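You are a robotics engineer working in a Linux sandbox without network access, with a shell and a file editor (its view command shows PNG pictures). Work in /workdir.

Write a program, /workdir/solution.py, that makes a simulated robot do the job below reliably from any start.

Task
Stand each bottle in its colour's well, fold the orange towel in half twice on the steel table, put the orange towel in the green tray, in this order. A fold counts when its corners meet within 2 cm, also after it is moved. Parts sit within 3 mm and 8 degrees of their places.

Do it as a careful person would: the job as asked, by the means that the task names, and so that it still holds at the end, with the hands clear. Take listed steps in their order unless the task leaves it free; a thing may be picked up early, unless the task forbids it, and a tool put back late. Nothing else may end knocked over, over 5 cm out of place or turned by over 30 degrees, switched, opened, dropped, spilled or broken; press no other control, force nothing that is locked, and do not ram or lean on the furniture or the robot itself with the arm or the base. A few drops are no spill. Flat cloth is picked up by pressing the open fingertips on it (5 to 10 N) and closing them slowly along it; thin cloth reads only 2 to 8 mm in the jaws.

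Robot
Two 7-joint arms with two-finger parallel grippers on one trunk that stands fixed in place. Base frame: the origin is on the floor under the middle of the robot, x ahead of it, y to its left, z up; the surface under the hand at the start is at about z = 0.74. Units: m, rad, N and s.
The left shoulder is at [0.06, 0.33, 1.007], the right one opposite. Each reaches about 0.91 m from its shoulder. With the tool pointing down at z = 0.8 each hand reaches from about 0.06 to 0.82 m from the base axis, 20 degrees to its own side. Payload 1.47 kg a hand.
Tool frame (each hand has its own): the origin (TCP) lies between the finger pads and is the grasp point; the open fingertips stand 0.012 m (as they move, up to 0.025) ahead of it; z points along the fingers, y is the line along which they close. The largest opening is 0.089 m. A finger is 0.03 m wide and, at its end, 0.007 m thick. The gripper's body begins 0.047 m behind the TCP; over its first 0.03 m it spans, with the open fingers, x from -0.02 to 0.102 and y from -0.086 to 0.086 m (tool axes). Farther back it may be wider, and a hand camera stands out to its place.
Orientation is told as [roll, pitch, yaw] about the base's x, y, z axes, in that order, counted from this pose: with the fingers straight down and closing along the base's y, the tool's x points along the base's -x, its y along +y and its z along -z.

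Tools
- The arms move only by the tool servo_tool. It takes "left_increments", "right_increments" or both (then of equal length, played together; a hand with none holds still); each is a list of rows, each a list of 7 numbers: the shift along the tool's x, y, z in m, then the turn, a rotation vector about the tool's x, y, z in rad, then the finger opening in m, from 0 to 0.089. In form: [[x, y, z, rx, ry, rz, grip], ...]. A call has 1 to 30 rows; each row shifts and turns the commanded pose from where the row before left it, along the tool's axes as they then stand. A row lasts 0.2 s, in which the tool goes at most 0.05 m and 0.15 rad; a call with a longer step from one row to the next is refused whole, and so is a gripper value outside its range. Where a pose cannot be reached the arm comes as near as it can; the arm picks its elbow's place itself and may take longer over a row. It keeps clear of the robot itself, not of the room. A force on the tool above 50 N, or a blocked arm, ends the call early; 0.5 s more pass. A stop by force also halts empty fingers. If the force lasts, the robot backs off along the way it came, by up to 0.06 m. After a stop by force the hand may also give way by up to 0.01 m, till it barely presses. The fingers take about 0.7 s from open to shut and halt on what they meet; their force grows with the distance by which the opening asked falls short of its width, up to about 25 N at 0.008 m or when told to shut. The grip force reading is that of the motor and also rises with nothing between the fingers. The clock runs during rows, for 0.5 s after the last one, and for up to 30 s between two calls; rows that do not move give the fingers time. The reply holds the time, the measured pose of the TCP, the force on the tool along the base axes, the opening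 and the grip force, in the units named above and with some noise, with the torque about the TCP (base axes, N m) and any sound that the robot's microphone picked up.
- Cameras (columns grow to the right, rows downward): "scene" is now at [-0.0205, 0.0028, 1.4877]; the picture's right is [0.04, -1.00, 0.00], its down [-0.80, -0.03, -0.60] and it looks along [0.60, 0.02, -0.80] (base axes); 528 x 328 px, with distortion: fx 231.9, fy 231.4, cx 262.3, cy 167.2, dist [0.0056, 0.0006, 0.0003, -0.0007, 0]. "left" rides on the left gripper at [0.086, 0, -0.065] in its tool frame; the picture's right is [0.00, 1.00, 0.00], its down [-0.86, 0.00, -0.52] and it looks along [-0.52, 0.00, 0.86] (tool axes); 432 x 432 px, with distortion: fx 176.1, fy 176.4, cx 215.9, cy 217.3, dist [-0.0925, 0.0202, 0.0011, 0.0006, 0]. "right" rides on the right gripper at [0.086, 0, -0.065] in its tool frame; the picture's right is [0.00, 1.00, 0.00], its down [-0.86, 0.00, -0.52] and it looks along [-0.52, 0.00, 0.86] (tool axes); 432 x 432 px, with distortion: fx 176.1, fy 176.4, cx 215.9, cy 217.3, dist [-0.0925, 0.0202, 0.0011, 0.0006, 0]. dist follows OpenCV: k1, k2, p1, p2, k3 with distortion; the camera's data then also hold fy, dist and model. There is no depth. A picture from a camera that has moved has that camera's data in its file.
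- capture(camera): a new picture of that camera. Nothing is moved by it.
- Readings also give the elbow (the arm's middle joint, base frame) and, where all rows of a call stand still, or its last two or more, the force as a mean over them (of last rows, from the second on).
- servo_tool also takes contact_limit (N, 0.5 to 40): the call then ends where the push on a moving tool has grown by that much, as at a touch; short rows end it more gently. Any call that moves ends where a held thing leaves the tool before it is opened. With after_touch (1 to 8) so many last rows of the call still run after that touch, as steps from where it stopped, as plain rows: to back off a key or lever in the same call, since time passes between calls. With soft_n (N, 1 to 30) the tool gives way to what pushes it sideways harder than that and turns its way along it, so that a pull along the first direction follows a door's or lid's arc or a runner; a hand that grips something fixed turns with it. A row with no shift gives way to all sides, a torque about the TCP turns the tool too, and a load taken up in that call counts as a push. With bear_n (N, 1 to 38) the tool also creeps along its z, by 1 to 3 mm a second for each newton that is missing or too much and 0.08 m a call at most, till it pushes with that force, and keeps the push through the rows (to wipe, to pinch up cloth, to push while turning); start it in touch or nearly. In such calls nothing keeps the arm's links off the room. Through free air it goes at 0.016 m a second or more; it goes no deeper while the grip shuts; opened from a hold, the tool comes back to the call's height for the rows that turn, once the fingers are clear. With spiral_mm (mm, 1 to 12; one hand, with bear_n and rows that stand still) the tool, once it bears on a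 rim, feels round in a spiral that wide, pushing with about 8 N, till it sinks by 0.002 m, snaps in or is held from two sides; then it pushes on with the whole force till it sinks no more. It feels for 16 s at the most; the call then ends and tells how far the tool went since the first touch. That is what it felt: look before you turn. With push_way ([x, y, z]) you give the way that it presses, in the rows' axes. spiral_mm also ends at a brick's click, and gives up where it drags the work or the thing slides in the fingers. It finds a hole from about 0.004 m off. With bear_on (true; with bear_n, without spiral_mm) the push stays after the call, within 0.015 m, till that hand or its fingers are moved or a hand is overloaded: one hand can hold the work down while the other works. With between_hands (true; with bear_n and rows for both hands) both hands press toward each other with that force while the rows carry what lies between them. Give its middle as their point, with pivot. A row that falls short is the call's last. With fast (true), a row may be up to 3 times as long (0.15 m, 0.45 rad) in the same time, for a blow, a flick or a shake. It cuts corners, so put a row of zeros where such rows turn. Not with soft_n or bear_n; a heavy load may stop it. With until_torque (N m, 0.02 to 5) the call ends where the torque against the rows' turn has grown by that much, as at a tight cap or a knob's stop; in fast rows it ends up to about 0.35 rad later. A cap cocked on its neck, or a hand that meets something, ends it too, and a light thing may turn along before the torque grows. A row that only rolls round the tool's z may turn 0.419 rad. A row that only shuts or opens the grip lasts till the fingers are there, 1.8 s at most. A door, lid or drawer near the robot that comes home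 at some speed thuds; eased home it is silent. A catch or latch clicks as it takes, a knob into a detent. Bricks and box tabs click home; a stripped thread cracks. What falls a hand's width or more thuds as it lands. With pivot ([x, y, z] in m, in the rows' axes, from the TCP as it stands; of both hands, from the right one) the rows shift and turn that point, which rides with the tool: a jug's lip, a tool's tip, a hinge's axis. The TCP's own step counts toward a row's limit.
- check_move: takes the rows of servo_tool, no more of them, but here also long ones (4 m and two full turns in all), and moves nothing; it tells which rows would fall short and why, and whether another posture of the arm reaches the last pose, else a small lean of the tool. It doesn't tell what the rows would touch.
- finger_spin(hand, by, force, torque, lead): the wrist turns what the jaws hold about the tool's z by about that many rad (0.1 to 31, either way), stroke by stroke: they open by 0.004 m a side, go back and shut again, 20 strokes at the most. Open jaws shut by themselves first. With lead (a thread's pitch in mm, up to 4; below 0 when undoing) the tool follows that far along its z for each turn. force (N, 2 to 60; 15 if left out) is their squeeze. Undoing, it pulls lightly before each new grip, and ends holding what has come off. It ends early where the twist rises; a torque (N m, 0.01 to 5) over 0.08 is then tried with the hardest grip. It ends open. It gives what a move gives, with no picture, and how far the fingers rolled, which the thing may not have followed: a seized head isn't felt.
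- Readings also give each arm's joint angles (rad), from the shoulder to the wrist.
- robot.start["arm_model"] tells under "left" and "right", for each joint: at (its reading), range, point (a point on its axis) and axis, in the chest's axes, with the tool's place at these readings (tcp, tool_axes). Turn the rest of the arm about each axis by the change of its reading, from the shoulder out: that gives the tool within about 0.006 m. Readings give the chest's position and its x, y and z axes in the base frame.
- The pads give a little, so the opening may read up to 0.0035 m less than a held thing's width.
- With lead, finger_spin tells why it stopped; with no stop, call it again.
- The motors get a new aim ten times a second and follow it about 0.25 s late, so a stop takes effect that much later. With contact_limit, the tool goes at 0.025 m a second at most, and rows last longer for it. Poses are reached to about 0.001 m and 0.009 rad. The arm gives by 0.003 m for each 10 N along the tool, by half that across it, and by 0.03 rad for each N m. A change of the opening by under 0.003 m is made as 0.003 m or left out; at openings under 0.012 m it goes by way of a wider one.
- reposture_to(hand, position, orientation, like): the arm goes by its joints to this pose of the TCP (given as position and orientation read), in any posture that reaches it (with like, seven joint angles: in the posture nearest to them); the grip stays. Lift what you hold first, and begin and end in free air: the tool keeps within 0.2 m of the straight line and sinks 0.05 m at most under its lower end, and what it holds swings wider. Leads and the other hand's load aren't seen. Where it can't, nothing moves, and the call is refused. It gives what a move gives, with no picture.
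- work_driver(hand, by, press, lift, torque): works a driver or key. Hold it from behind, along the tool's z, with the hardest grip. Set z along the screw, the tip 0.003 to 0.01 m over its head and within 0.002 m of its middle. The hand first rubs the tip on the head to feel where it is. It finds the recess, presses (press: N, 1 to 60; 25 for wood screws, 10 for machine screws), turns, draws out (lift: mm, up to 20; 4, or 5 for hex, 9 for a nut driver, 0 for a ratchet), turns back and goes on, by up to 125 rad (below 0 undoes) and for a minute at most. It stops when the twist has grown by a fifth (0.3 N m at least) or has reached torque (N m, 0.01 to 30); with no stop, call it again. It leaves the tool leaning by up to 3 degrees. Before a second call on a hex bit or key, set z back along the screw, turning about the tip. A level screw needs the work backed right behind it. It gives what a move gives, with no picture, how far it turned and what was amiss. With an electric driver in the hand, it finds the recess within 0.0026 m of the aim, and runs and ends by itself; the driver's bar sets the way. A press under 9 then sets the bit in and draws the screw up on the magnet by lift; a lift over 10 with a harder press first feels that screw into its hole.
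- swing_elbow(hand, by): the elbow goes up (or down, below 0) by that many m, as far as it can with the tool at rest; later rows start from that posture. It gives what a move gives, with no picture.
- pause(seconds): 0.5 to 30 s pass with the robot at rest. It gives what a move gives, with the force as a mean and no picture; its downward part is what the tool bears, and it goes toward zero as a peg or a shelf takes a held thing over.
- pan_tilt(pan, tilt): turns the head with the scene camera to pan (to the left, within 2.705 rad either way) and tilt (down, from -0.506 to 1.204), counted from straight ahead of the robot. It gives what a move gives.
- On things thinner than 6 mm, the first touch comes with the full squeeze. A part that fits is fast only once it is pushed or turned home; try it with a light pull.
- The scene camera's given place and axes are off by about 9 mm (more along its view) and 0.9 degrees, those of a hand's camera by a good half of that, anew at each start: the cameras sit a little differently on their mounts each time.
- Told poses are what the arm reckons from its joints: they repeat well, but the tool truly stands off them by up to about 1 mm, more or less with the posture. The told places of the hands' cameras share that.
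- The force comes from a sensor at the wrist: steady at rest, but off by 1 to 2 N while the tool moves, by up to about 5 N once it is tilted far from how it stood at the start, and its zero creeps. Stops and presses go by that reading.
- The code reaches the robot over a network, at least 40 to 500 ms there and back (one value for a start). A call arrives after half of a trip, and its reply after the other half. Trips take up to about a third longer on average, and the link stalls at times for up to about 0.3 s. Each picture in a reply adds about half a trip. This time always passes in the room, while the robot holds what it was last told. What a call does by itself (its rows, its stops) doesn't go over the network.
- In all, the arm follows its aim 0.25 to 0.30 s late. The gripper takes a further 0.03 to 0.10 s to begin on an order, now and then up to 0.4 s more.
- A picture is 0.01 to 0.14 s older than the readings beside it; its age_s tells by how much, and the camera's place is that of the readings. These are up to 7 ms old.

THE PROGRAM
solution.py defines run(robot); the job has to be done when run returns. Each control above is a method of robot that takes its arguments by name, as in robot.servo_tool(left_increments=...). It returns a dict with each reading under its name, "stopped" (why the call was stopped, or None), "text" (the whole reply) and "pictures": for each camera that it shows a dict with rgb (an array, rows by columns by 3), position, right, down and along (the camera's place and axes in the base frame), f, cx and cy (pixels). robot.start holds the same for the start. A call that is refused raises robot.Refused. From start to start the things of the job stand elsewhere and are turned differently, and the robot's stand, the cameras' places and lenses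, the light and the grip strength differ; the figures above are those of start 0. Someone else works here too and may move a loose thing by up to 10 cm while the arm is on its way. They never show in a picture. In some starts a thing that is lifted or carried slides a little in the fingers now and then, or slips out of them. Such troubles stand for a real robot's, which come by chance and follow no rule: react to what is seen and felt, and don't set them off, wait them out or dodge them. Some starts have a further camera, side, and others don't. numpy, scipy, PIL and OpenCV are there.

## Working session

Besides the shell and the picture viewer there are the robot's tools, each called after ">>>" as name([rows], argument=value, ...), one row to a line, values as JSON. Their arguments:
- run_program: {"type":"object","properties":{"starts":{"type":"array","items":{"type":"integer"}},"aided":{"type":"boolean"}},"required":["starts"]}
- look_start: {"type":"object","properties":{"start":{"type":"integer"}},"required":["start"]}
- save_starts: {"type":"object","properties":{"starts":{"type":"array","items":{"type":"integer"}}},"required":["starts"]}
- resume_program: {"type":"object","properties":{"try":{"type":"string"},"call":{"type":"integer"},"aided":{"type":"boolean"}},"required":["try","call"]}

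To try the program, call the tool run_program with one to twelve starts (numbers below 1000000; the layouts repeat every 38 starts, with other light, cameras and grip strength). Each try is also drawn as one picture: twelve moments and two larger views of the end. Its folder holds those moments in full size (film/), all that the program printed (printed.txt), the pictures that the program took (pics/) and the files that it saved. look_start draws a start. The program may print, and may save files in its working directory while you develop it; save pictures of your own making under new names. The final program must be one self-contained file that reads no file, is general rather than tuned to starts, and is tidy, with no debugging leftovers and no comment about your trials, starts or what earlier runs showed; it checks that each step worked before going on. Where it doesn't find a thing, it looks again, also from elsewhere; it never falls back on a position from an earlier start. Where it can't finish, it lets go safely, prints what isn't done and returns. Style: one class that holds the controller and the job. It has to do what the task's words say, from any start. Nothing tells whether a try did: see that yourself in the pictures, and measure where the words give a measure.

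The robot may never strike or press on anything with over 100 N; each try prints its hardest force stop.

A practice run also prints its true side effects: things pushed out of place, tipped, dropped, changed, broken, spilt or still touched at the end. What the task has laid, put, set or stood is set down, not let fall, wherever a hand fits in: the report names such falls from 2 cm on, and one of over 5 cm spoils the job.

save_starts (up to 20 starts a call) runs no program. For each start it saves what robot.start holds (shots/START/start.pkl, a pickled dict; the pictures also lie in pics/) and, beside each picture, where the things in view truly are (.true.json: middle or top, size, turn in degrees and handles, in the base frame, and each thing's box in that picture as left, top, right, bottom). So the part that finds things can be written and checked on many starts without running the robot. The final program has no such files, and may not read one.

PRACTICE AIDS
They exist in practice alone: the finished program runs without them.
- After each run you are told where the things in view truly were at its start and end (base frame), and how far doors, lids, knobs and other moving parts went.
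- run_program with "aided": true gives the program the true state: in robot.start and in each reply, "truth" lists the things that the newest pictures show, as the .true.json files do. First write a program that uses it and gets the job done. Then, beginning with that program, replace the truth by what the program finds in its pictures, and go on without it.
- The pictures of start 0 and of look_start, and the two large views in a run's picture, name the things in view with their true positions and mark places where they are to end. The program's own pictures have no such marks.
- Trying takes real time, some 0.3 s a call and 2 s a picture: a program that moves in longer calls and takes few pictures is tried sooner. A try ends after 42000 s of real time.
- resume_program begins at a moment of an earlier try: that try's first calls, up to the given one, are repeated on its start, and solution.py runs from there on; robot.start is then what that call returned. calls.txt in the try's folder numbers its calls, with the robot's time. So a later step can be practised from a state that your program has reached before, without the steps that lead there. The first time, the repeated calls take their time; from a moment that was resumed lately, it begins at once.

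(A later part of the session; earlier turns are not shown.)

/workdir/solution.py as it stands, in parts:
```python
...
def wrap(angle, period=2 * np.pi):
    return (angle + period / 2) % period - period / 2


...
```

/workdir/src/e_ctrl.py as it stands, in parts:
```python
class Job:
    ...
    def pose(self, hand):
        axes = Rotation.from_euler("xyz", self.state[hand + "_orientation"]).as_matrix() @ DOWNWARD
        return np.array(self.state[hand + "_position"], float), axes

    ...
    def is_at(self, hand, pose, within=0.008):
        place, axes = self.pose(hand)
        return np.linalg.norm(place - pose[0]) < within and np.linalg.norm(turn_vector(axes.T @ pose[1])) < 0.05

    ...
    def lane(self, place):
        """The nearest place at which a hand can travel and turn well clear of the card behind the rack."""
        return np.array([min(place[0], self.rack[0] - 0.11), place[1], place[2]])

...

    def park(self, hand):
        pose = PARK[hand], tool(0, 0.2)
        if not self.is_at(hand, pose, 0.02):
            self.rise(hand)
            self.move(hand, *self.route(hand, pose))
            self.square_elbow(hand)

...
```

>>> run_program(starts=[760,768,774,785,761,792,766,772,789,781,763,773], aided=true)

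```text
start 760: the program ran to its end; ended at 7 s after 4 calls; force stops 0; side effects: none; picture: runs/018_start760/film.png
truly, at the start (base frame, m): red care bottle middle [0.562, 0.313, 0.784], turned 152.0 degrees; yellow care bottle middle [0.361, 0.324, 0.779], turned -174.0 degrees; blue care bottle middle [0.494, 0.585, 0.774], turned 47.0 degrees; green care bottle middle [0.548, 0.466, 0.787], turned -67.0 degrees; white care bottle middle [0.453, 0.463, 0.777], turned -168.0 degrees; purple care bottle middle [0.593, 0.402, 0.782], turned -5.0 degrees; pink care bottle middle [0.647, 0.359, 0.772], turned -6.0 degrees; orange towel middle [0.467, 0.053, 0.741], its own corners [[0.318, -0.161, 0.741], [0.598, -0.164, 0.741], [0.609, 0.258, 0.741], [0.329, 0.261, 0.741]], 100% lying open; steel table top [0.69, 0.05, 0.74], turned -90.0 degrees; tray top [0.585, -0.375, 0.744], turned -84.0 degrees
truly, at the end (base frame, m): red care bottle middle [0.562, 0.313, 0.784], turned 152.0 degrees; yellow care bottle middle [0.361, 0.324, 0.779], turned -174.0 degrees; blue care bottle middle [0.494, 0.585, 0.774], turned 47.0 degrees; green care bottle middle [0.548, 0.466, 0.787], turned -67.0 degrees; white care bottle middle [0.453, 0.463, 0.777], turned -168.0 degrees; purple care bottle middle [0.593, 0.402, 0.782], turned -5.0 degrees; pink care bottle middle [0.647, 0.359, 0.772], turned -6.0 degrees; orange towel middle [0.467, 0.053, 0.741], its own corners [[0.318, -0.161, 0.741], [0.598, -0.164, 0.741], [0.609, 0.258, 0.741], [0.329, 0.261, 0.741]], 100% lying open; steel table top [0.69, 0.05, 0.74], turned -90.0 degrees; tray top [0.585, -0.375, 0.744], turned -84.0 degrees; green tray middle [0.585, -0.375, 0.755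], turned -84.0 degrees

start 768: the program ran to its end; ended at 8 s after 4 calls; force stops 0; side effects: none; picture: runs/018_start768/film.png
truly, at the start (base frame, m): red care bottle middle [0.402, 0.221, 0.784], turned -123.0 degrees; yellow care bottle middle [0.582, 0.204, 0.779], turned 113.0 degrees; blue care bottle middle [0.432, 0.466, 0.774], turned -141.0 degrees; green care bottle middle [0.557, 0.276, 0.787], turned -109.0 degrees; white care bottle middle [0.354, 0.308, 0.777], turned 119.0 degrees; purple care bottle middle [0.603, 0.325, 0.782], turned 81.0 degrees; pink care bottle middle [0.532, 0.42, 0.772], turned -179.0 degrees; orange towel middle [0.548, -0.03, 0.747], its own corners [[0.419, -0.254, 0.741], [0.688, -0.236, 0.771], [0.673, 0.181, 0.76], [0.397, 0.167, 0.741]], 100% lying open; steel table top [0.69, -0.05, 0.74], turned -90.0 degrees; tray top [0.511, -0.453, 0.744], turned -86.0 degrees
truly, at the end (base frame, m): red care bottle middle [0.402, 0.221, 0.784], turned -123.0 degrees; yellow care bottle middle [0.582, 0.204, 0.779], turned 113.0 degrees; blue care bottle middle [0.432, 0.466, 0.774], turned -141.0 degrees; green care bottle middle [0.557, 0.276, 0.787], turned -109.0 degrees; white care bottle middle [0.354, 0.308, 0.777], turned 119.0 degrees; purple care bottle middle [0.603, 0.325, 0.782], turned 81.0 degrees; pink care bottle middle [0.532, 0.42, 0.772], turned -179.0 degrees; orange towel middle [0.548, -0.03, 0.747], its own corners [[0.419, -0.254, 0.741], [0.688, -0.236, 0.771], [0.673, 0.181, 0.76], [0.397, 0.167, 0.741]], 100% lying open; steel table top [0.69, -0.05, 0.74], turned -90.0 degrees; tray top [0.511, -0.453, 0.744], turned -86.0 degrees; green tray middle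 [0.511, -0.453, 0.755], turned -86.0 degrees

start 774: the program ran to its end; ended at 7 s after 4 calls; force stops 0; side effects: none; picture: runs/018_start774/film.png
truly, at the start (base frame, m): red care bottle middle [0.631, 0.233, 0.784], turned -14.0 degrees; yellow care bottle middle [0.564, 0.293, 0.779], turned -48.0 degrees; blue care bottle middle [0.365, 0.376, 0.774], turned -148.0 degrees; green care bottle middle [0.386, 0.287, 0.787], turned -73.0 degrees; white care bottle middle [0.646, 0.363, 0.777], turned 162.0 degrees; purple care bottle middle [0.573, 0.221, 0.782], turned 83.0 degrees; pink care bottle middle [0.412, 0.196, 0.772], turned 99.0 degrees; orange towel middle [0.547, -0.037, 0.746], its own corners [[0.408, -0.256, 0.741], [0.675, -0.249, 0.775], [0.672, 0.17, 0.772], [0.404, 0.166, 0.741]], 99% lying open; steel table top [0.69, -0.05, 0.74], turned -90.0 degrees; tray top [0.605, -0.445, 0.744], turned -114.0 degrees; green tray middle [0.605, -0.445, 0.755], turned -114.0 degrees
truly, at the end (base frame, m): red care bottle middle [0.631, 0.233, 0.784], turned -14.0 degrees; yellow care bottle middle [0.564, 0.293, 0.779], turned -48.0 degrees; blue care bottle middle [0.365, 0.376, 0.774], turned -148.0 degrees; green care bottle middle [0.386, 0.287, 0.787], turned -73.0 degrees; white care bottle middle [0.646, 0.363, 0.777], turned 162.0 degrees; purple care bottle middle [0.573, 0.221, 0.782], turned 83.0 degrees; pink care bottle middle [0.412, 0.196, 0.772], turned 99.0 degrees; orange towel middle [0.547, -0.037, 0.746], its own corners [[0.408, -0.256, 0.741], [0.675, -0.249, 0.775], [0.672, 0.17, 0.772], [0.404, 0.166, 0.741]], 99% lying open; steel table top [0.69, -0.05, 0.74], turned -90.0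 degrees; tray top [0.605, -0.445, 0.744], turned -114.0 degrees; green tray middle [0.605, -0.445, 0.755], turned -114.0 degrees

start 785: the program ran to its end; ended at 8 s after 4 calls; force stops 0; side effects: none; picture: runs/018_start785/film.png
truly, at the start (base frame, m): red care bottle middle [0.368, 0.323, 0.784], turned 62.0 degrees; yellow care bottle middle [0.626, 0.263, 0.779], turned -13.0 degrees; blue care bottle middle [0.694, 0.391, 0.774], turned -13.0 degrees; green care bottle middle [0.449, 0.344, 0.787], turned -101.0 degrees; white care bottle middle [0.616, 0.384, 0.777], turned -74.0 degrees; purple care bottle middle [0.524, 0.527, 0.782], turned 140.0 degrees; pink care bottle middle [0.508, 0.418, 0.772], turned -156.0 degrees; orange towel middle [0.552, -0.007, 0.747], its own corners [[0.4, -0.217, 0.741], [0.674, -0.221, 0.763], [0.69, 0.193, 0.773], [0.422, 0.205, 0.741]], 99% lying open; steel table top [0.69, 0.0, 0.74], turned -90.0 degrees; tray top [0.517, -0.367, 0.744], turned -101.0 degrees
truly, at the end (base frame, m): red care bottle middle [0.368, 0.323, 0.784], turned 62.0 degrees; yellow care bottle middle [0.626, 0.263, 0.779], turned -13.0 degrees; blue care bottle middle [0.694, 0.391, 0.774], turned -13.0 degrees; green care bottle middle [0.449, 0.344, 0.787], turned -101.0 degrees; white care bottle middle [0.616, 0.384, 0.777], turned -74.0 degrees; purple care bottle middle [0.524, 0.527, 0.782], turned 140.0 degrees; pink care bottle middle [0.508, 0.418, 0.772], turned -156.0 degrees; orange towel middle [0.552, -0.007, 0.747], its own corners [[0.4, -0.217, 0.741], [0.674, -0.221, 0.763], [0.69, 0.193, 0.773], [0.422, 0.205, 0.741]], 99% lying open; steel table top [0.69, 0.0, 0.74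], turned -90.0 degrees; tray top [0.517, -0.367, 0.744], turned -101.0 degrees; green tray middle [0.517, -0.367, 0.755], turned -101.0 degrees

start 761: the program ran to its end; ended at 8 s after 4 calls; force stops 0; side effects: none; picture: runs/018_start761/film.png
truly, at the start (base frame, m): red care bottle middle [0.506, 0.213, 0.784], turned -108.0 degrees; yellow care bottle middle [0.39, 0.247, 0.779], turned 179.0 degrees; blue care bottle middle [0.655, 0.364, 0.774], turned 48.0 degrees; green care bottle middle [0.507, 0.336, 0.787], turned -103.0 degrees; white care bottle middle [0.66, 0.244, 0.777], turned 155.0 degrees; purple care bottle middle [0.505, 0.413, 0.782], turned 170.0 degrees; pink care bottle middle [0.487, 0.523, 0.772], turned -61.0 degrees; orange towel middle [0.527, -0.058, 0.742], its own corners [[0.384, -0.275, 0.741], [0.661, -0.269, 0.752], [0.652, 0.148, 0.766], [0.386, 0.146, 0.741]], 97% lying open; steel table top [0.69, -0.05, 0.74], turned -90.0 degrees; tray top [0.636, -0.463, 0.744], turned -74.0 degrees
truly, at the end (base frame, m): red care bottle middle [0.506, 0.213, 0.784], turned -108.0 degrees; yellow care bottle middle [0.39, 0.247, 0.779], turned 179.0 degrees; blue care bottle middle [0.655, 0.364, 0.774], turned 48.0 degrees; green care bottle middle [0.507, 0.336, 0.787], turned -103.0 degrees; white care bottle middle [0.66, 0.244, 0.777], turned 155.0 degrees; purple care bottle middle [0.505, 0.413, 0.782], turned 170.0 degrees; pink care bottle middle [0.487, 0.523, 0.772], turned -61.0 degrees; orange towel middle [0.527, -0.058, 0.742], its own corners [[0.384, -0.275, 0.741], [0.661, -0.269, 0.752], [0.652, 0.148, 0.766], [0.386, 0.146, 0.741]], 97% lying open; steel table top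 [0.69, -0.05, 0.74], turned -90.0 degrees; tray top [0.636, -0.463, 0.744], turned -74.0 degrees; green tray middle [0.636, -0.463, 0.755], turned -74.0 degrees

start 792: the program ran to its end; ended at 8 s after 4 calls; force stops 0; side effects: none; picture: runs/018_start792/film.png
truly, at the start (base frame, m): red care bottle middle [0.621, 0.149, 0.784], turned -108.0 degrees; yellow care bottle middle [0.589, 0.342, 0.779], turned -18.0 degrees; blue care bottle middle [0.468, 0.249, 0.774], turned -76.0 degrees; green care bottle middle [0.693, 0.236, 0.787], turned -121.0 degrees; white care bottle middle [0.455, 0.186, 0.777], turned -173.0 degrees; purple care bottle middle [0.678, 0.146, 0.782], turned 152.0 degrees; pink care bottle middle [0.565, 0.149, 0.772], turned -123.0 degrees; orange towel middle [0.616, -0.107, 0.741], its own corners [[0.47, -0.322, 0.741], [0.75, -0.322, 0.741], [0.752, 0.096, 0.757], [0.477, 0.1, 0.741]], 100% lying open; steel table top [0.79, -0.1, 0.74], turned -90.0 degrees; tray top [0.602, -0.476, 0.744], turned -105.0 degrees
truly, at the end (base frame, m): red care bottle middle [0.621, 0.149, 0.784], turned -108.0 degrees; yellow care bottle middle [0.589, 0.342, 0.779], turned -18.0 degrees; blue care bottle middle [0.468, 0.249, 0.774], turned -76.0 degrees; green care bottle middle [0.693, 0.236, 0.787], turned -121.0 degrees; white care bottle middle [0.455, 0.186, 0.777], turned -173.0 degrees; purple care bottle middle [0.678, 0.146, 0.782], turned 152.0 degrees; pink care bottle middle [0.565, 0.149, 0.772], turned -123.0 degrees; orange towel middle [0.616, -0.107, 0.741], its own corners [[0.47, -0.322, 0.741], [0.75, -0.322, 0.741], [0.752, 0.096, 0.757], [0.477, 0.1, 0.741]], 100% lying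 open; steel table top [0.79, -0.1, 0.74], turned -90.0 degrees; tray top [0.602, -0.476, 0.744], turned -105.0 degrees; green tray middle [0.602, -0.476, 0.755], turned -105.0 degrees

start 766: the program ran to its end; ended at 8 s after 4 calls; force stops 0; side effects: none; picture: runs/018_start766/film.png
truly, at the start (base frame, m): red care bottle middle [0.736, 0.215, 0.784], turned 164.0 degrees; yellow care bottle middle [0.667, 0.52, 0.779], turned 61.0 degrees; blue care bottle middle [0.485, 0.249, 0.774], turned -16.0 degrees; green care bottle middle [0.642, 0.351, 0.787], turned -125.0 degrees; white care bottle middle [0.507, 0.508, 0.777], turned -140.0 degrees; purple care bottle middle [0.595, 0.222, 0.782], turned 112.0 degrees; pink care bottle middle [0.653, 0.436, 0.772], turned -61.0 degrees; orange towel middle [0.574, -0.036, 0.741], its own corners [[0.435, -0.257, 0.741], [0.715, -0.247, 0.741], [0.706, 0.175, 0.741], [0.426, 0.166, 0.741]], 100% lying open; steel table top [0.79, -0.05, 0.74], turned -90.0 degrees; tray top [0.715, -0.421, 0.744], turned -92.0 degrees; green tray middle [0.715, -0.421, 0.755], turned -92.0 degrees
truly, at the end (base frame, m): red care bottle middle [0.736, 0.215, 0.784], turned 164.0 degrees; yellow care bottle middle [0.667, 0.52, 0.779], turned 61.0 degrees; blue care bottle middle [0.485, 0.249, 0.774], turned -16.0 degrees; green care bottle middle [0.642, 0.351, 0.787], turned -125.0 degrees; white care bottle middle [0.507, 0.508, 0.777], turned -140.0 degrees; purple care bottle middle [0.595, 0.222, 0.782], turned 112.0 degrees; pink care bottle middle [0.653, 0.436, 0.772], turned -61.0 degrees; orange towel middle [0.574, -0.036, 0.741], its own corners [[0.435, -0.257, 0.741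], [0.715, -0.247, 0.741], [0.706, 0.175, 0.741], [0.426, 0.166, 0.741]], 100% lying open; steel table top [0.79, -0.05, 0.74], turned -90.0 degrees; tray top [0.715, -0.421, 0.744], turned -92.0 degrees; green tray middle [0.715, -0.421, 0.755], turned -92.0 degrees

start 772: the program ran to its end; ended at 8 s after 4 calls; force stops 0; side effects: none; picture: runs/018_start772/film.png
truly, at the start (base frame, m): red care bottle middle [0.685, 0.427, 0.784], turned 37.0 degrees; yellow care bottle middle [0.518, 0.284, 0.779], turned -59.0 degrees; blue care bottle middle [0.569, 0.184, 0.774], turned -49.0 degrees; green care bottle middle [0.491, 0.136, 0.787], turned -87.0 degrees; white care bottle middle [0.703, 0.153, 0.777], turned -38.0 degrees; purple care bottle middle [0.725, 0.323, 0.782], turned 52.0 degrees; pink care bottle middle [0.617, 0.423, 0.772], turned -78.0 degrees; orange towel middle [0.602, -0.084, 0.741], its own corners [[0.438, -0.285, 0.741], [0.717, -0.31, 0.741], [0.759, 0.108, 0.741], [0.483, 0.125, 0.741]], 100% lying open; steel table top [0.79, -0.1, 0.74], turned -90.0 degrees; tray top [0.701, -0.515, 0.744], turned -105.0 degrees
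truly, at the end (base frame, m): red care bottle middle [0.685, 0.427, 0.784], turned 37.0 degrees; yellow care bottle middle [0.518, 0.284, 0.779], turned -59.0 degrees; blue care bottle middle [0.569, 0.184, 0.774], turned -49.0 degrees; green care bottle middle [0.491, 0.136, 0.787], turned -87.0 degrees; white care bottle middle [0.703, 0.153, 0.777], turned -38.0 degrees; purple care bottle middle [0.725, 0.323, 0.782], turned 52.0 degrees; pink care bottle middle [0.617, 0.423, 0.772], turned -78.0 degrees; orange towel middle [0.602, -0.084, 0.741], its own corners [[0.438, -0.285, 0.741], [0.717, -0.31, 0.741], [0.759, 0.108, 0.741], [0.483, 0.125, 0.741]], 100% lying open; steel table top [0.79, -0.1, 0.74], turned -90.0 degrees; tray top [0.701, -0.515, 0.744], turned -105.0 degrees; green tray middle [0.701, -0.515, 0.755], turned -105.0 degrees

start 789: the program ran to its end; ended at 7 s after 4 calls; force stops 0; side effects: none; picture: runs/018_start789/film.png
truly, at the start (base frame, m): red care bottle middle [0.476, 0.532, 0.784], turned 165.0 degrees; yellow care bottle middle [0.738, 0.503, 0.779], turned 30.0 degrees; blue care bottle middle [0.748, 0.315, 0.774], turned -22.0 degrees; green care bottle middle [0.584, 0.364, 0.787], turned -121.0 degrees; white care bottle middle [0.534, 0.321, 0.777], turned 80.0 degrees; purple care bottle middle [0.679, 0.477, 0.782], turned 134.0 degrees; pink care bottle middle [0.667, 0.422, 0.772], turned -9.0 degrees; orange towel middle [0.608, 0.049, 0.741], its own corners [[0.467, -0.17, 0.741], [0.747, -0.163, 0.741], [0.745, 0.257, 0.741], [0.465, 0.253, 0.741]], 100% lying open; steel table top [0.79, 0.05, 0.74], turned -90.0 degrees; tray top [0.718, -0.352, 0.744], turned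 -74.0 degrees
truly, at the end (base frame, m): red care bottle middle [0.476, 0.532, 0.784], turned 165.0 degrees; yellow care bottle middle [0.738, 0.503, 0.779], turned 30.0 degrees; blue care bottle middle [0.748, 0.315, 0.774], turned -22.0 degrees; green care bottle middle [0.584, 0.364, 0.787], turned -121.0 degrees; white care bottle middle [0.534, 0.321, 0.777], turned 80.0 degrees; purple care bottle middle [0.679, 0.477, 0.782], turned 134.0 degrees; pink care bottle middle [0.667, 0.422, 0.772], turned -9.0 degrees; orange towel middle [0.608, 0.049, 0.741], its own corners [[0.467, -0.17, 0.741], [0.747, -0.163, 0.741], [0.745, 0.257, 0.741], [0.465, 0.253, 0.741]], 100% lying open; steel table top [0.79, 0.05, 0.74], turned -90.0 degrees; tray top [0.718, -0.352, 0.744], turned -74.0 degrees; green tray middle [0.718, -0.352, 0.755], turned -74.0 degrees

start 781: the program ran to its end; ended at 8 s after 4 calls; force stops 0; side effects: none; picture: runs/018_start781/film.png
truly, at the start (base frame, m): red care bottle middle [0.376, 0.3, 0.784], turned 96.0 degrees; yellow care bottle middle [0.452, 0.319, 0.779], turned -176.0 degrees; blue care bottle middle [0.684, 0.331, 0.774], turned -141.0 degrees; green care bottle middle [0.586, 0.414, 0.787], turned -68.0 degrees; white care bottle middle [0.526, 0.424, 0.777], turned 71.0 degrees; purple care bottle middle [0.513, 0.353, 0.782], turned 37.0 degrees; pink care bottle middle [0.584, 0.518, 0.772], turned -38.0 degrees; orange towel middle [0.461, 0.063, 0.741], its own corners [[0.312, -0.151, 0.741], [0.592, -0.154, 0.741], [0.603, 0.268, 0.741], [0.323, 0.271, 0.741]], 100% lying open; steel table top [0.69, 0.05, 0.74], turned -90.0 degrees; tray top [0.497, -0.309, 0.744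], turned -103.0 degrees; green tray middle [0.497, -0.309, 0.755], turned -103.0 degrees; leaflet middle [0.846, 0.02, 0.873], turned -81.0 degrees
truly, at the end (base frame, m): red care bottle middle [0.376, 0.3, 0.784], turned 96.0 degrees; yellow care bottle middle [0.452, 0.319, 0.779], turned -176.0 degrees; blue care bottle middle [0.684, 0.331, 0.774], turned -141.0 degrees; green care bottle middle [0.586, 0.414, 0.787], turned -68.0 degrees; white care bottle middle [0.526, 0.424, 0.777], turned 71.0 degrees; purple care bottle middle [0.513, 0.353, 0.782], turned 37.0 degrees; pink care bottle middle [0.584, 0.518, 0.772], turned -38.0 degrees; orange towel middle [0.461, 0.063, 0.741], its own corners [[0.312, -0.151, 0.741], [0.592, -0.154, 0.741], [0.603, 0.268, 0.741], [0.323, 0.271, 0.741]], 100% lying open; steel table top [0.69, 0.05, 0.74], turned -90.0 degrees; tray top [0.497, -0.309, 0.744], turned -103.0 degrees; green tray middle [0.497, -0.309, 0.755], turned -103.0 degrees

start 763: the program ran to its end; ended at 8 s after 4 calls; force stops 0; side effects: none; picture: runs/018_start763/film.png
truly, at the start (base frame, m): red care bottle middle [0.512, 0.424, 0.784], turned -14.0 degrees; yellow care bottle middle [0.681, 0.417, 0.779], turned -127.0 degrees; blue care bottle middle [0.614, 0.488, 0.774], turned 90.0 degrees; green care bottle middle [0.412, 0.203, 0.787], turned -91.0 degrees; white care bottle middle [0.505, 0.518, 0.777], turned -42.0 degrees; purple care bottle middle [0.527, 0.277, 0.782], turned 106.0 degrees; pink care bottle middle [0.378, 0.285, 0.772], turned -103.0 degrees; orange towel middle [0.508, -0.056, 0.741], its own corners [[0.366, -0.274, 0.741], [0.646, -0.268, 0.741], [0.645,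 0.152, 0.741], [0.365, 0.148, 0.741]], 100% lying open; steel table top [0.69, -0.05, 0.74], turned -90.0 degrees; tray top [0.596, -0.48, 0.744], turned -111.0 degrees
truly, at the end (base frame, m): red care bottle middle [0.512, 0.424, 0.784], turned -14.0 degrees; yellow care bottle middle [0.681, 0.417, 0.779], turned -127.0 degrees; blue care bottle middle [0.614, 0.488, 0.774], turned 90.0 degrees; green care bottle middle [0.412, 0.203, 0.787], turned -91.0 degrees; white care bottle middle [0.505, 0.518, 0.777], turned -42.0 degrees; purple care bottle middle [0.527, 0.277, 0.782], turned 106.0 degrees; pink care bottle middle [0.378, 0.285, 0.772], turned -103.0 degrees; orange towel middle [0.508, -0.056, 0.741], its own corners [[0.366, -0.274, 0.741], [0.646, -0.268, 0.741], [0.645, 0.152, 0.741], [0.365, 0.148, 0.741]], 100% lying open; steel table top [0.69, -0.05, 0.74], turned -90.0 degrees; tray top [0.596, -0.48, 0.744], turned -111.0 degrees; green tray middle [0.596, -0.48, 0.755], turned -111.0 degrees

start 773: the program ran to its end; ended at 8 s after 4 calls; force stops 0; side effects: none; picture: runs/018_start773/film.png
truly, at the start (base frame, m): red care bottle middle [0.434, 0.162, 0.784], turned 64.0 degrees; yellow care bottle middle [0.461, 0.454, 0.779], turned -171.0 degrees; blue care bottle middle [0.372, 0.216, 0.774], turned -18.0 degrees; green care bottle middle [0.445, 0.222, 0.787], turned -111.0 degrees; white care bottle middle [0.607, 0.223, 0.777], turned -98.0 degrees; purple care bottle middle [0.585, 0.346, 0.782], turned -28.0 degrees; pink care bottle middle [0.546, 0.15, 0.772], turned 120.0 degrees; orange towel middle [0.481, -0.107, 0.741], its own corners [[0.339, -0.326, 0.741], [0.619,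 -0.32, 0.741], [0.616, 0.102, 0.741], [0.336, 0.097, 0.741]], 100% lying open; steel table top [0.69, -0.1, 0.74], turned -90.0 degrees; tray top [0.585, -0.433, 0.744], turned -89.0 degrees
truly, at the end (base frame, m): red care bottle middle [0.434, 0.162, 0.784], turned 64.0 degrees; yellow care bottle middle [0.461, 0.454, 0.779], turned -171.0 degrees; blue care bottle middle [0.372, 0.216, 0.774], turned -18.0 degrees; green care bottle middle [0.445, 0.222, 0.787], turned -111.0 degrees; white care bottle middle [0.607, 0.223, 0.777], turned -98.0 degrees; purple care bottle middle [0.585, 0.346, 0.782], turned -28.0 degrees; pink care bottle middle [0.546, 0.15, 0.772], turned 120.0 degrees; orange towel middle [0.481, -0.107, 0.741], its own corners [[0.339, -0.326, 0.741], [0.619, -0.32, 0.741], [0.616, 0.102, 0.741], [0.336, 0.097, 0.741]], 100% lying open; steel table top [0.69, -0.1, 0.74], turned -90.0 degrees; tray top [0.585, -0.433, 0.744], turned -89.0 degrees; green tray middle [0.585, -0.433, 0.755], turned -89.0 degrees
```

```bash
cd /workdir; cat runs/018_start760/log.txt
```

```text
1 4 reposture<find_the_rack r rep p[0.4199, -0.35, 1.0201] F[0.0, 0.2, -0.2] M[-0.04, -0.01, -0.01] w0.0888 g0 q[-0.1, -0.8, -0.0, 2.8, 0.1, 0.7, -0.1]  
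   T red [0.562,0.313,0.784,0.0]
   T yellow [0.361,0.324,0.779,0.0]
   T blue [0.494,0.585,0.774,0.0]
   T green [0.548,0.466,0.787,0.0]
   T white [0.453,0.463,0.777,0.0]
   T purple [0.593,0.402,0.782,0.0]
   T pink [0.647,0.359,0.772,0.0]
   T towel [[0.318,-0.161,0.741],[0.598,-0.164,0.741],[0.609,0.258,0.741],[0.329,0.261,0.741]] dmax 510
   T tray [0.585,-0.375,0.755,0.0]
2 pic0 right look<find_the_rack
3 7 reposture<find_the_rack l rep p[0.3599, 0.3799, 1.0201] F[0.2, 0.0, -0.1] M[-0.01, 0.02, 0.01] w0.0888 g0 q[-0.2, -1.1, -0.0, 2.9, 0.1, 0.8, -0.3]  
4 pic1 left look<find_the_rack
## EXC Traceback (most recent call last):   File "solution.py", line 1301, in run     try: job.work()          ~~~~~~~~^^   File "solution.py", line 1255, in work     self.uncover_wells()     ~~~~~~~~~~~~~~~~~~^^   File "solution.py", line 984, in uncover_wells     self.park("left")     ~~~~~~~~~^^^^^^^^   File "solution.py", line 624, in park     self.move(hand, *self.route(hand, pose))                      ~~~~~~~~~~^^^^^^^^^^^^   File "solution.py", line 617, in route     poses = [(self.lane(place), axes)] * (self.lane(place)[0] < place[0] - 0.005)             ~~~~~~~~~~~~~~~~~~~~~~~~~~~^~~~~~~~~~~~~~~~~~~~~~~~~~~~~~~~~~~~~~~~~~ TypeError: can't multiply sequence by non-int of type 'numpy.bool' 
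## wall 19
```

```bash
cd /workdir; python3 - <<'E'
f='src/e_ctrl.py'; s=open(f).read()
old=s[s.index('        place, axes = self.pose(hand)\n        poses = [(self.lane'):s.index('    def park(')]
new='''        return [(self.lane(place), axes) for place, axes in (self.pose(hand), goal)
                if self.lane(place)[0] < place[0] - 0.005] + [goal]

'''
s=s.replace(old,new); open(f,'w').write(s)
E
cat > dev/mk.sh <<'E'
cd /workdir; cat src/[a-g]_*.py dev/wrap.py > solution.py; python3 -c "import solution"; rm -f log.txt; python3 -m pyflakes solution.py 2>/dev/null | head; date
E
sh dev/mk.sh
```

```text
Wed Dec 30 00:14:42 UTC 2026
```

>>> run_program(starts=[760,774], aided=true)

```text
start 760: the program ran to its end; ended at 464 s after 270 calls; force stops 0; side effects: none; picture: runs/019_start760/film.png
truly, at the start (base frame, m): red care bottle middle [0.562, 0.313, 0.784], turned 152.0 degrees; yellow care bottle middle [0.361, 0.324, 0.779], turned -174.0 degrees; blue care bottle middle [0.494, 0.585, 0.774], turned 47.0 degrees; green care bottle middle [0.548, 0.466, 0.787], turned -67.0 degrees; white care bottle middle [0.453, 0.463, 0.777], turned -168.0 degrees; purple care bottle middle [0.593, 0.402, 0.782], turned -5.0 degrees; pink care bottle middle [0.647, 0.359, 0.772], turned -6.0 degrees; orange towel middle [0.467, 0.053, 0.741], its own corners [[0.318, -0.161, 0.741], [0.598, -0.164, 0.741], [0.609, 0.258, 0.741], [0.329, 0.261, 0.741]], 100% lying open; steel table top [0.69, 0.05, 0.74], turned -90.0 degrees; tray top [0.585, -0.375, 0.744], turned -84.0 degrees
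truly, at the end (base frame, m): red care bottle middle [0.689, 0.214, 0.789], turned 63.0 degrees; yellow care bottle middle [0.689, 0.159, 0.784], turned 96.0 degrees; blue care bottle middle [0.69, 0.105, 0.779], turned 17.0 degrees; green care bottle middle [0.689, 0.049, 0.792], turned -172.0 degrees; white care bottle middle [0.69, -0.006, 0.782], turned 177.0 degrees; purple care bottle middle [0.689, -0.061, 0.787], turned -65.0 degrees; pink care bottle middle [0.69, -0.116, 0.777], turned -111.0 degrees; orange towel middle [0.589, -0.375, 0.749], its own corners [[0.691, -0.426, 0.751], [0.691, -0.43, 0.749], [0.696, -0.436, 0.746], [0.692, -0.438, 0.745]], 27% lying open; steel table top [0.69, 0.05, 0.74], turned -90.0 degrees; tray top [0.585, -0.375, 0.744], turned -84.0 degrees; green tray middle [0.585, -0.375, 0.755], turned -84.0 degrees

start 774: the program ran to its end; ended at 503 s after 314 calls; force stops 0; side effects: none; picture: runs/019_start774/film.png
truly, at the start (base frame, m): red care bottle middle [0.631, 0.233, 0.784], turned -14.0 degrees; yellow care bottle middle [0.564, 0.293, 0.779], turned -48.0 degrees; blue care bottle middle [0.365, 0.376, 0.774], turned -148.0 degrees; green care bottle middle [0.386, 0.287, 0.787], turned -73.0 degrees; white care bottle middle [0.646, 0.363, 0.777], turned 162.0 degrees; purple care bottle middle [0.573, 0.221, 0.782], turned 83.0 degrees; pink care bottle middle [0.412, 0.196, 0.772], turned 99.0 degrees; orange towel middle [0.547, -0.037, 0.746], its own corners [[0.408, -0.256, 0.741], [0.675, -0.249, 0.775], [0.672, 0.17, 0.772], [0.404, 0.166, 0.741]], 99% lying open; steel table top [0.69, -0.05, 0.74], turned -90.0 degrees; tray top [0.605, -0.445, 0.744],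 turned -114.0 degrees; green tray middle [0.605, -0.445, 0.755], turned -114.0 degrees
truly, at the end (base frame, m): red care bottle middle [0.69, 0.115, 0.789], turned -89.0 degrees; yellow care bottle middle [0.69, 0.06, 0.784], turned 176.0 degrees; blue care bottle middle [0.69, 0.005, 0.779], turned 122.0 degrees; green care bottle middle [0.689, -0.051, 0.792], turned -133.0 degrees; white care bottle middle [0.689, -0.106, 0.782], turned 162.0 degrees; purple care bottle middle [0.689, -0.16, 0.787], turned 114.0 degrees; pink care bottle middle [0.688, -0.216, 0.777], turned 39.0 degrees; orange towel middle [0.609, -0.443, 0.75], its own corners [[0.609, -0.513, 0.752], [0.67, -0.54, 0.755], [0.677, -0.55, 0.746], [0.674, -0.548, 0.745]], 28% lying open; steel table top [0.69, -0.05, 0.74], turned -90.0 degrees; tray top [0.605, -0.445, 0.744], turned -114.0 degrees; green tray middle [0.605, -0.445, 0.755], turned -114.0 degrees
```

```bash
cd /workdir; grep -n '^##' runs/019_start760/log.txt | cut -c1-260; echo; grep -n '^##\|T towel' runs/019_start774/log.txt | cut -c1-260
```

```text
36:## rack [ 0.689   0.0488  0.7703 -0.0026] {'left': array([ 0.0025, -0.0005,  0.0028,  0.0023, -0.0004,  0.0099]), 'right': array([ 0.0014,  0.002 ,  0.0073,  0.0043, -0.0065,  0.0072])}
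45:## pink left 0.7803203934101168 None [0.648  0.3575 0.7973] (array([0.648 , 0.3575, 0.74  ]), array([0., 0., 1.]))
59:## pink left 0.7802375625086206 None [0.6482 0.358  0.7973] (array([0.6482, 0.358 , 0.74  ]), array([0., 0., 1.]))
85:## blue left 0.5754805893043379 None [0.4942 0.5863 0.7967] (array([0.4942, 0.5863, 0.74  ]), array([0., 0., 1.]))
115:## white left 0.5956219000938384 None [0.4522 0.463  0.799 ] (array([0.4522, 0.463 , 0.74  ]), array([0., 0., 1.]))
141:## yellow left 0.4077923257174518 None [0.3594 0.3223 0.804 ] (array([0.3594, 0.3223, 0.74  ]), array([0., 0., 1.]))
168:## purple left 0.5302144864995627 None [0.5937 0.4008 0.809 ] (array([0.5937, 0.4008, 0.74  ]), array([0., 0., 1.]))
189:## purple left 0.49140829321604557 None [0.489  0.3288 0.809 ] (array([0.489 , 0.3288, 0.74  ]), array([0., 0., 1.]))
215:## red left 0.34524168262351507 None [0.5615 0.3113 0.814 ] (array([0.5615, 0.3113, 0.74  ]), array([0., 0., 1.]))
241:## green left 0.11595104923216307 None [0.5487 0.4658 0.819 ] (array([0.5487, 0.4658, 0.74  ]), array([0., 0., 1.]))
267:## bottles True
274:## towel [0.4688 0.0551 0.74  ] [0.2793 0.4176] 0.9939687255150238
300:## towel [ 0.4077 -0.013   0.74  ] [0.1382 0.4214] 0.9905966206233029
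310:## peek 0.0
314:## flip end [0.4167 0.1977 0.74  ] [0.4131 0.1745 0.74  ]
323:## towel [0.4083 0.074  0.74  ] [0.1425 0.2119] 0.982277026291679
324:## fold True
327:## packet edge [0.4107 0.1753 0.74  ]
336:## peek 0.0
341:## tray [ 0.5866 -0.3736  0.74  ] (array([ 0.5985, -0.3733,  0.74  ]), array([0.2551, 0.2198]), np.True_)
350:## tray True
353:## wall 1947

9:   T towel [[0.408,-0.256,0.741],[0.675,-0.249,0.775],[0.672,0.17,0.772],[0.404,0.166,0.741]] dmax 502
24:   T towel [[0.341,-0.256,0.741],[0.621,-0.25,0.741],[0.623,0.165,0.741],[0.343,0.167,0.741]] dmax 506
43:## rack [ 0.6899 -0.0504  0.7699 -0.0015] {'left': array([-0.0051,  0.002 ,  0.0023,  0.0061,  0.009 , -0.0049]), 'right': array([ 0.0037, -0.0045, -0.0012,  0.0032, -0.005 ,  0.0121])}
52:## pink right 0.6148388674283158 None [0.4129 0.1948 0.7973] (array([0.4129, 0.1948, 0.74  ]), array([0., 0., 1.]))
83:## blue left 0.6027175176464497 None [0.3657 0.3763 0.7967] (array([0.3657, 0.3763, 0.74  ]), array([0., 0., 1.]))
97:## blue left 0.6027296407645275 None [0.3654 0.3763 0.7967] (array([0.3654, 0.3763, 0.74  ]), array([0., 0., 1.]))
110:## blue left 0.60279745802017 None [0.3657 0.3766 0.7967] (array([0.3657, 0.3766, 0.74  ]), array([0., 0., 1.]))
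124:## blue left 0.6028096436155383 None [0.3654 0.3766 0.7967] (array([0.3654, 0.3766, 0.74  ]), array([0., 0., 1.]))
137:## white left 0.6060359043704341 None [0.6464 0.3626 0.799 ] (array([0.6464, 0.3626, 0.74  ]), array([0., 0., 1.]))
158:## white left 0.600590044589444 None [0.4899 0.3296 0.799 ] (array([0.4899, 0.3296, 0.74  ]), array([0., 0., 1.]))
184:## yellow left 0.292399691509037 None [0.5652 0.2926 0.804 ] (array([0.5652, 0.2926, 0.74  ]), array([0., 0., 1.]))
210:## purple right 0.590084898937111 None [0.5734 0.2198 0.809 ] (array([0.5734, 0.2198, 0.74  ]), array([0., 0., 1.]))
237:## red left 0.3335000458627826 None [0.6324 0.2328 0.814 ] (array([0.6324, 0.2328, 0.74  ]), array([0., 0., 1.]))
264:## green left 0.389500008761567 None [0.3859 0.2866 0.819 ] (array([0.3859, 0.2866, 0.74  ]), array([0., 0., 1.]))
290:## blue left 1.1853973922214325 None [0.3657 0.3763 0.7952] (array([0.3657, 0.3763, 0.74  ]), array([0., 0., 1.]))
316:## bottles True
322:## towel [ 0.4871 -0.0372  0.74  ] [0.2789 0.413 ] 0.9951875145834023
347:   T towel [[0.468,-0.257,0.741],[0.472,-0.252,0.742],[0.47,0.171,0.743],[0.47,0.164,0.741]] dmax 428
348:## towel [ 0.4109 -0.0362  0.74  ] [0.1387 0.4188] 0.9951831770996195
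357:   T towel [[0.466,-0.172,0.808],[0.466,-0.183,0.818],[0.472,0.156,0.743],[0.473,0.149,0.741]] dmax 347
358:## peek 0.0
361:   T towel [[0.474,-0.016,0.882],[0.472,-0.028,0.893],[0.472,0.156,0.743],[0.473,0.149,0.741]] dmax 237
362:## flip end [0.4203 0.1732 0.74  ] [0.4132 0.154  0.74  ]
369:   T towel [[0.462,0.147,0.746],[0.466,0.151,0.744],[0.473,0.158,0.743],[0.473,0.152,0.741]] dmax 15
370:## towel [0.4101 0.0559 0.74  ] [0.144  0.2106] 0.9838310979118915
371:## fold True
374:## packet edge [0.4135 0.1565 0.74  ]
381:   T towel [[0.459,0.054,0.85],[0.464,0.06,0.851],[0.469,0.079,0.825],[0.466,0.081,0.82]] dmax 40
382:## peek 0.0
386:   T towel [[0.466,-0.435,0.998],[0.471,-0.447,0.997],[0.485,-0.458,0.976],[0.49,-0.455,0.967]] dmax 44
387:## tray [ 0.6071 -0.4427  0.74  ] (array([ 0.6214, -0.4504,  0.74  ]), array([0.249 , 0.2204]), np.True_)
395:   T towel [[0.609,-0.513,0.752],[0.67,-0.54,0.755],[0.677,-0.55,0.746],[0.674,-0.548,0.745]] dmax 77
396:## tray True
399:## wall 2099
```

```bash
cd /workdir; sed -n '50,125p' runs/019_start760/log.txt | cut -c1-210
```

```text
38 73 reposture<square_elbow l rep p[0.3595, 0.459, 1.021] F[0.0, -0.2, 0.0] M[0.02, 0.0, 0.01] w0.0888 g0 q[-0.4, -0.7, -0.0, 2.5, 0.1, 1.1, -0.5]  
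39 75 look_from<survey_bottles l  p[0.4891, 0.2687, 0.9989] F[0.7, -0.3, -0.1] M[0.04, 0.08, 0.06] w0.0888 g0 q[-0.7, -0.6, 1.0, 2.4, 0.1, 0.7, 0.8]  
40 pic16 left look<look_from
41 77 look_from<survey_bottles l  p[0.3603, 0.4487, 0.9994] F[0.4, -0.2, -0.2] M[0.02, 0.02, 0.02] w0.0888 g0 q[-0.3, -1.0, -0.2, 2.9, 0.1, 0.7, -0.5]  
42 pic17 left look<look_from
43 79 look_from<survey_bottles l  p[0.4384, 0.5989, 1.0014] F[0.1, -0.5, 0.0] M[0.06, 0.0, 0.03] w0.0888 g0 q[0.3, -0.2, -1.1, 2.1, 0.4, 1.1, -1.7]  
44 pic18 left look<look_from
45 81 look_from<survey_bottles l  p[0.6393, 0.5194, 0.9996] F[0.1, -0.2, 0.1] M[0.03, 0.01, 0.01] w0.0888 g0 q[0.3, 0.5, -0.8, 1.4, 0.4, 1.3, -0.6]  
46 pic19 left look<look_from
## pink left 0.7802375625086206 None [0.6482 0.358  0.7973] (array([0.6482, 0.358 , 0.74  ]), array([0., 0., 1.]))
47 87 take_bottle<rack_the_bottles l  p[0.6478, 0.3591, 0.8845] F[0.6, -0.1, 0.3] M[-0.01, 0.07, 0.03] w0.0888 g0 q[0.8, 0.9, -1.0, 1.5, 0.3, 1.2, 1.7]  
48 pic20 left look<take_bottle
49 88 take_bottle<rack_the_bottles l  p[0.6484, 0.3578, 0.8419] F[0.2, -0.2, 0.2] M[0.0, 0.03, 0.01] w0.0420 g0 q[0.8, 0.9, -1.0, 1.5, 0.3, 1.2, 1.7]  
50 pic21 left look<take_bottle
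51 91 take_bottle<rack_the_bottles l {'contact_limit': 3} p[0.648, 0.3584, 0.797] F[0.4, -0.2, 0.3] M[-0.01, 0.05, 0.02] w0.0420 g0 q[0.8, 1.0, -0.9, 1.5, 0.4, 1.1, 1.7]  
52 pic22 left look<take_bottle
53 94 take_bottle<rack_the_bottles l  p[0.6481, 0.3582, 0.797] F[0.2, -0.2, 0.4] M[0.0, 0.02, 0.02] w0.0300 g27 q[0.8, 1.0, -0.9, 1.5, 0.4, 1.1, 1.7]  
54 pic23 left look<take_bottle
55 96 take_bottle<rack_the_bottles l  p[0.648, 0.3582, 0.9126] F[0.2, -0.3, -0.5] M[0.05, 0.02, 0.01] w0.0300 g26 q[0.8, 0.8, -1.0, 1.4, 0.3, 1.3, 1.7]  
56 101 carry_bottle<seat_bottle l  p[0.6909, -0.116, 0.9151] F[0.3, -0.1, -0.5] M[0.0, 0.02, 0.01] w0.0300 g27 q[0.9, 1.0, -0.5, 1.0, 0.2, 0.9, 0.6]  
   T pink [0.691,-0.116,0.89,0.0]
57 pic24 left look<seat_bottle
58 103 seat_bottle<rack_the_bottles l  p[0.6887, -0.1165, 0.8668] F[0.3, 0.0, -0.6] M[-0.01, 0.01, 0.0] w0.0300 g27 q[0.9, 1.0, -0.5, 1.0, 0.2, 0.8, 0.7]  
   T pink [0.689,-0.117,0.842,0.0]
59 pic25 left look<seat_bottle
60 105 seat_bottle<rack_the_bottles l  p[0.689, -0.1153, 0.8345] F[0.1, -0.1, -0.5] M[0.0, 0.0, 0.01] w0.0300 g27 q[1.0, 1.1, -0.5, 1.1, 0.2, 0.7, 0.6]  
   T pink [0.69,-0.115,0.809,0.0]
61 pic26 left look<seat_bottle
62 109 seat_bottle<rack_the_bottles l {'contact_limit': 3} p[0.689, -0.1157, 0.8021] F[0.1, -0.1, 0.3] M[0.0, 0.02, 0.01] w0.0300 g27 q[1.0, 1.1, -0.5, 1.1, 0.2, 0.7, 0.7] stopped in row 14 (left hand): the for
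   T pink [0.69,-0.116,0.777,0.0]
63 111 fingers<seat_bottle l {'bear_n': 6} p[0.6891, -0.1157, 0.8021] F[-3.1, 2.4, 6.3] M[0.07, 0.14, 0.03] w0.0300 g28 q[1.0, 1.1, -0.5, 1.1, 0.2, 0.7, 0.7]  
64 pic27 left look<seat_bottle
65 113 let_go_bottle<seat_bottle l  p[0.6889, -0.1157, 0.8018] F[0.2, -0.2, 0.1] M[0.01, 0.04, 0.01] w0.0416 g0 q[1.0, 1.1, -0.5, 1.1, 0.2, 0.7, 0.7]  
66 115 let_go_bottle<seat_bottle l  p[0.6893, -0.1153, 0.9006] F[0.2, -0.3, -0.1] M[0.03, 0.0, 0.03] w0.0416 g0 q[1.0, 1.0, -0.5, 1.0, 0.2, 0.9, 0.6]  
67 pic28 left look<seat_bottle
## blue left 0.5754805893043379 None [0.4942 0.5863 0.7967] (array([0.4942, 0.5863, 0.74  ]), array([0., 0., 1.]))
68 121 take_bottle<rack_the_bottles l  p[0.4978, 0.5864, 0.8852] F[0.1, -0.2, 0.0] M[0.02, 0.0, 0.01] w0.0888 g0 q[1.1, -0.5, -1.6, 2.4, -1.1, 0.5, 0.8]  
69 pic29 left look<take_bottle
70 123 take_bottle<rack_the_bottles l  p[0.4851, 0.5883, 0.8421] F[0.4, -0.2, 0.1] M[0.02, 0.04, 0.03] w0.0520 g0 q[1.2, -0.5, -1.8, 2.4, -1.3, 0.4, 0.9]  
71 pic30 left look<take_bottle
72 126 take_bottle<rack_the_bottles l {'contact_limit': 3} p[0.4857, 0.5875, 0.7963] F[0.2, -0.2, -0.1] M[0.04, 0.02, 0.03] w0.0520 g0 q[1.4, -0.6, -2.0, 2.3, -1.5, 0.4, 1.1]  
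73 pic31 left look<take_bottle
74 129 take_bottle<rack_the_bottles l  p[0.4855, 0.5876, 0.7965] F[0.4, -0.2, 0.4] M[0.01, 0.07, 0.02] w0.0388 g24 q[1.4, -0.6, -2.0, 2.3, -1.6, 0.4, 1.1]  
75 pic32 left look<take_bottle
   T blue [0.491,0.59,0.775,0.0]
76 131 take_bottle<rack_the_bottles l  p[0.4855, 0.5872, 0.9119] F[0.4, -0.4, -0.8] M[0.04, 0.04, 0.03] w0.0388 g24 q[0.9, -0.5, -1.5, 2.4, -1.0, 0.6, 0.7]  
77 136 carry_bottle<seat_bottle l  p[0.6915, 0.1058, 0.9105] F[0.0, -0.3, -0.8] M[0.04, -0.02, 0.03] w0.0388 g23 q[0.9, 0.6, -0.7, 1.7, 0.3, 0.5, 0.2]  
   T blue [0.697,0.106,0.888,0.0]
78 pic33 left look<seat_bottle
79 137 seat_bottle<rack_the_bottles l  p[0.6896, 0.1033, 0.8663] F[0.2, -0.1, -0.9] M[0.0, 0.02, 0.01] w0.0388 g24 q[0.9, 0.6, -0.6, 1.8, 0.3, 0.4, 0.2]  
   T blue [0.696,0.103,0.844,0.0]
80 pic34 left look<seat_bottle
81 140 seat_bottle<rack_the_bottles l  p[0.6891, 0.1046, 0.8345] F[0.1, 0.4, -0.8] M[-0.05, 0.0, -0.02] w0.0388 g24 q[0.9, 0.7, -0.6, 1.8, 0.4, 0.4, 0.2]  
   T blue [0.695,0.105,0.812,0.0]
82 pic35 left look<seat_bottle
83 142 seat_bottle<rack_the_bottles l {'contact_limit': 3} p[0.6887, 0.1032, 0.8266] F[0.1, -0.5, 0.3] M[0.0, 0.01, 0.01] w0.0388 g24 q[0.9, 0.7, -0.6, 1.8, 0.4, 0.3, 0.2] stopped in row 5 (left hand): the forc
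   T blue [0.695,0.103,0.805,0.0]
84 pic36 left look<seat_bottle
85 152 fingers<seat_bottle l {'bear_n': 6, 'spiral_mm': 5} p[0.6838, 0.105, 0.8016] F[0.0, -0.1, 0.3] M[-0.01, 0.0, 0.0] w0.0388 g24 q[0.9, 0.7, -0.5, 1.8, 0.4, 0.3, 0.2] stopped in row 3 (left hand): it sank a
   T blue [0.69,0.105,0.78,0.0]
86 154 fingers<seat_bottle l {'bear_n': 6} p[0.6839, 0.1049, 0.8016] F[-3.3, 0.8, 6.0] M[0.15, 0.1, 0.0] w0.0388 g24 q[0.9, 0.7, -0.5, 1.8, 0.4, 0.3, 0.2]  
87 pic37 left look<seat_bottle
88 157 let_go_bottle<seat_bottle l  p[0.6837, 0.1049, 0.8015] F[0.2, -0.1, -0.1] M[0.0, 0.02, 0.01] w0.0516 g0 q[0.9, 0.7, -0.5, 1.8, 0.4, 0.3, 0.2]  
89 158 let_go_bottle<seat_bottle l  p[0.6838, 0.1051, 0.9017] F[0.2, -0.2, -0.4] M[0.02, 0.0, 0.01] w0.0516 g0 q[1.0, 0.6, -0.7, 1.8, 0.3, 0.5, 0.2]  
90 pic38 left look<seat_bottle
## white left 0.5956219000938384 None [0.4522 0.463  0.799 ] (array([0.4522, 0.463 , 0.74  ]), array([0., 0., 1.]))
91 163 take_bottle<rack_the_bottles l  p[0.4518, 0.463, 0.8845] F[0.1, -0.3, 0.0] M[0.04, 0.02, 0.02] w0.0888 g0 q[0.8, -0.7, -1.2, 2.7, -1.2, 0.5, 0.8]  
92 pic39 left look<take_bottle
93 164 take_bottle<rack_the_bottles l  p[0.4521, 0.4626, 0.8448] F[0.2, 0.1, 0.0] M[-0.02, 0.03, 0.01] w0.0472 g0 q[0.9, -0.5, -1.4, 2.7, -1.3, 0.4, 0.9]  
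94 pic40 left look<take_bottle
95 167 take_bottle<rack_the_bottles l {'contact_limit': 3} p[0.4517, 0.4623, 0.7981] F[0.3, 0.0, 0.0] M[0.0, 0.03, 0.01] w0.0472 g0 q[1.3, -0.5, -1.8, 2.6, -1.7, 0.3, 1.2]  
96 pic41 left look<take_bottle
97 170 take_bottle<rack_the_bottles l  p[0.4517, 0.4624, 0.7983] F[0.2, 0.1, 0.4] M[-0.01, 0.03, 0.01] w0.0340 g25 q[1.3, -0.5, -1.8, 2.6, -1.7, 0.3, 1.2]  
98 pic42 left look<take_bottle
99 172 take_bottle<rack_the_bottles l  p[0.4517, 0.4616, 0.9146] F[0.3, 0.0, -0.8] M[-0.01, 0.03, 0.01] w0.0340 g25 q[0.7, -0.7, -1.1, 2.7, -1.1, 0.6, 0.7]  
100 177 carry_bottle<seat_bottle l  p[0.688, -0.0057, 0.9109] F[0.1, -0.2, -0.7] M[0.01, 0.0, 0.01] w0.0340 g25 q[0.9, 0.7, -0.5, 1.5, 0.1, 0.7, 0.5]  
```

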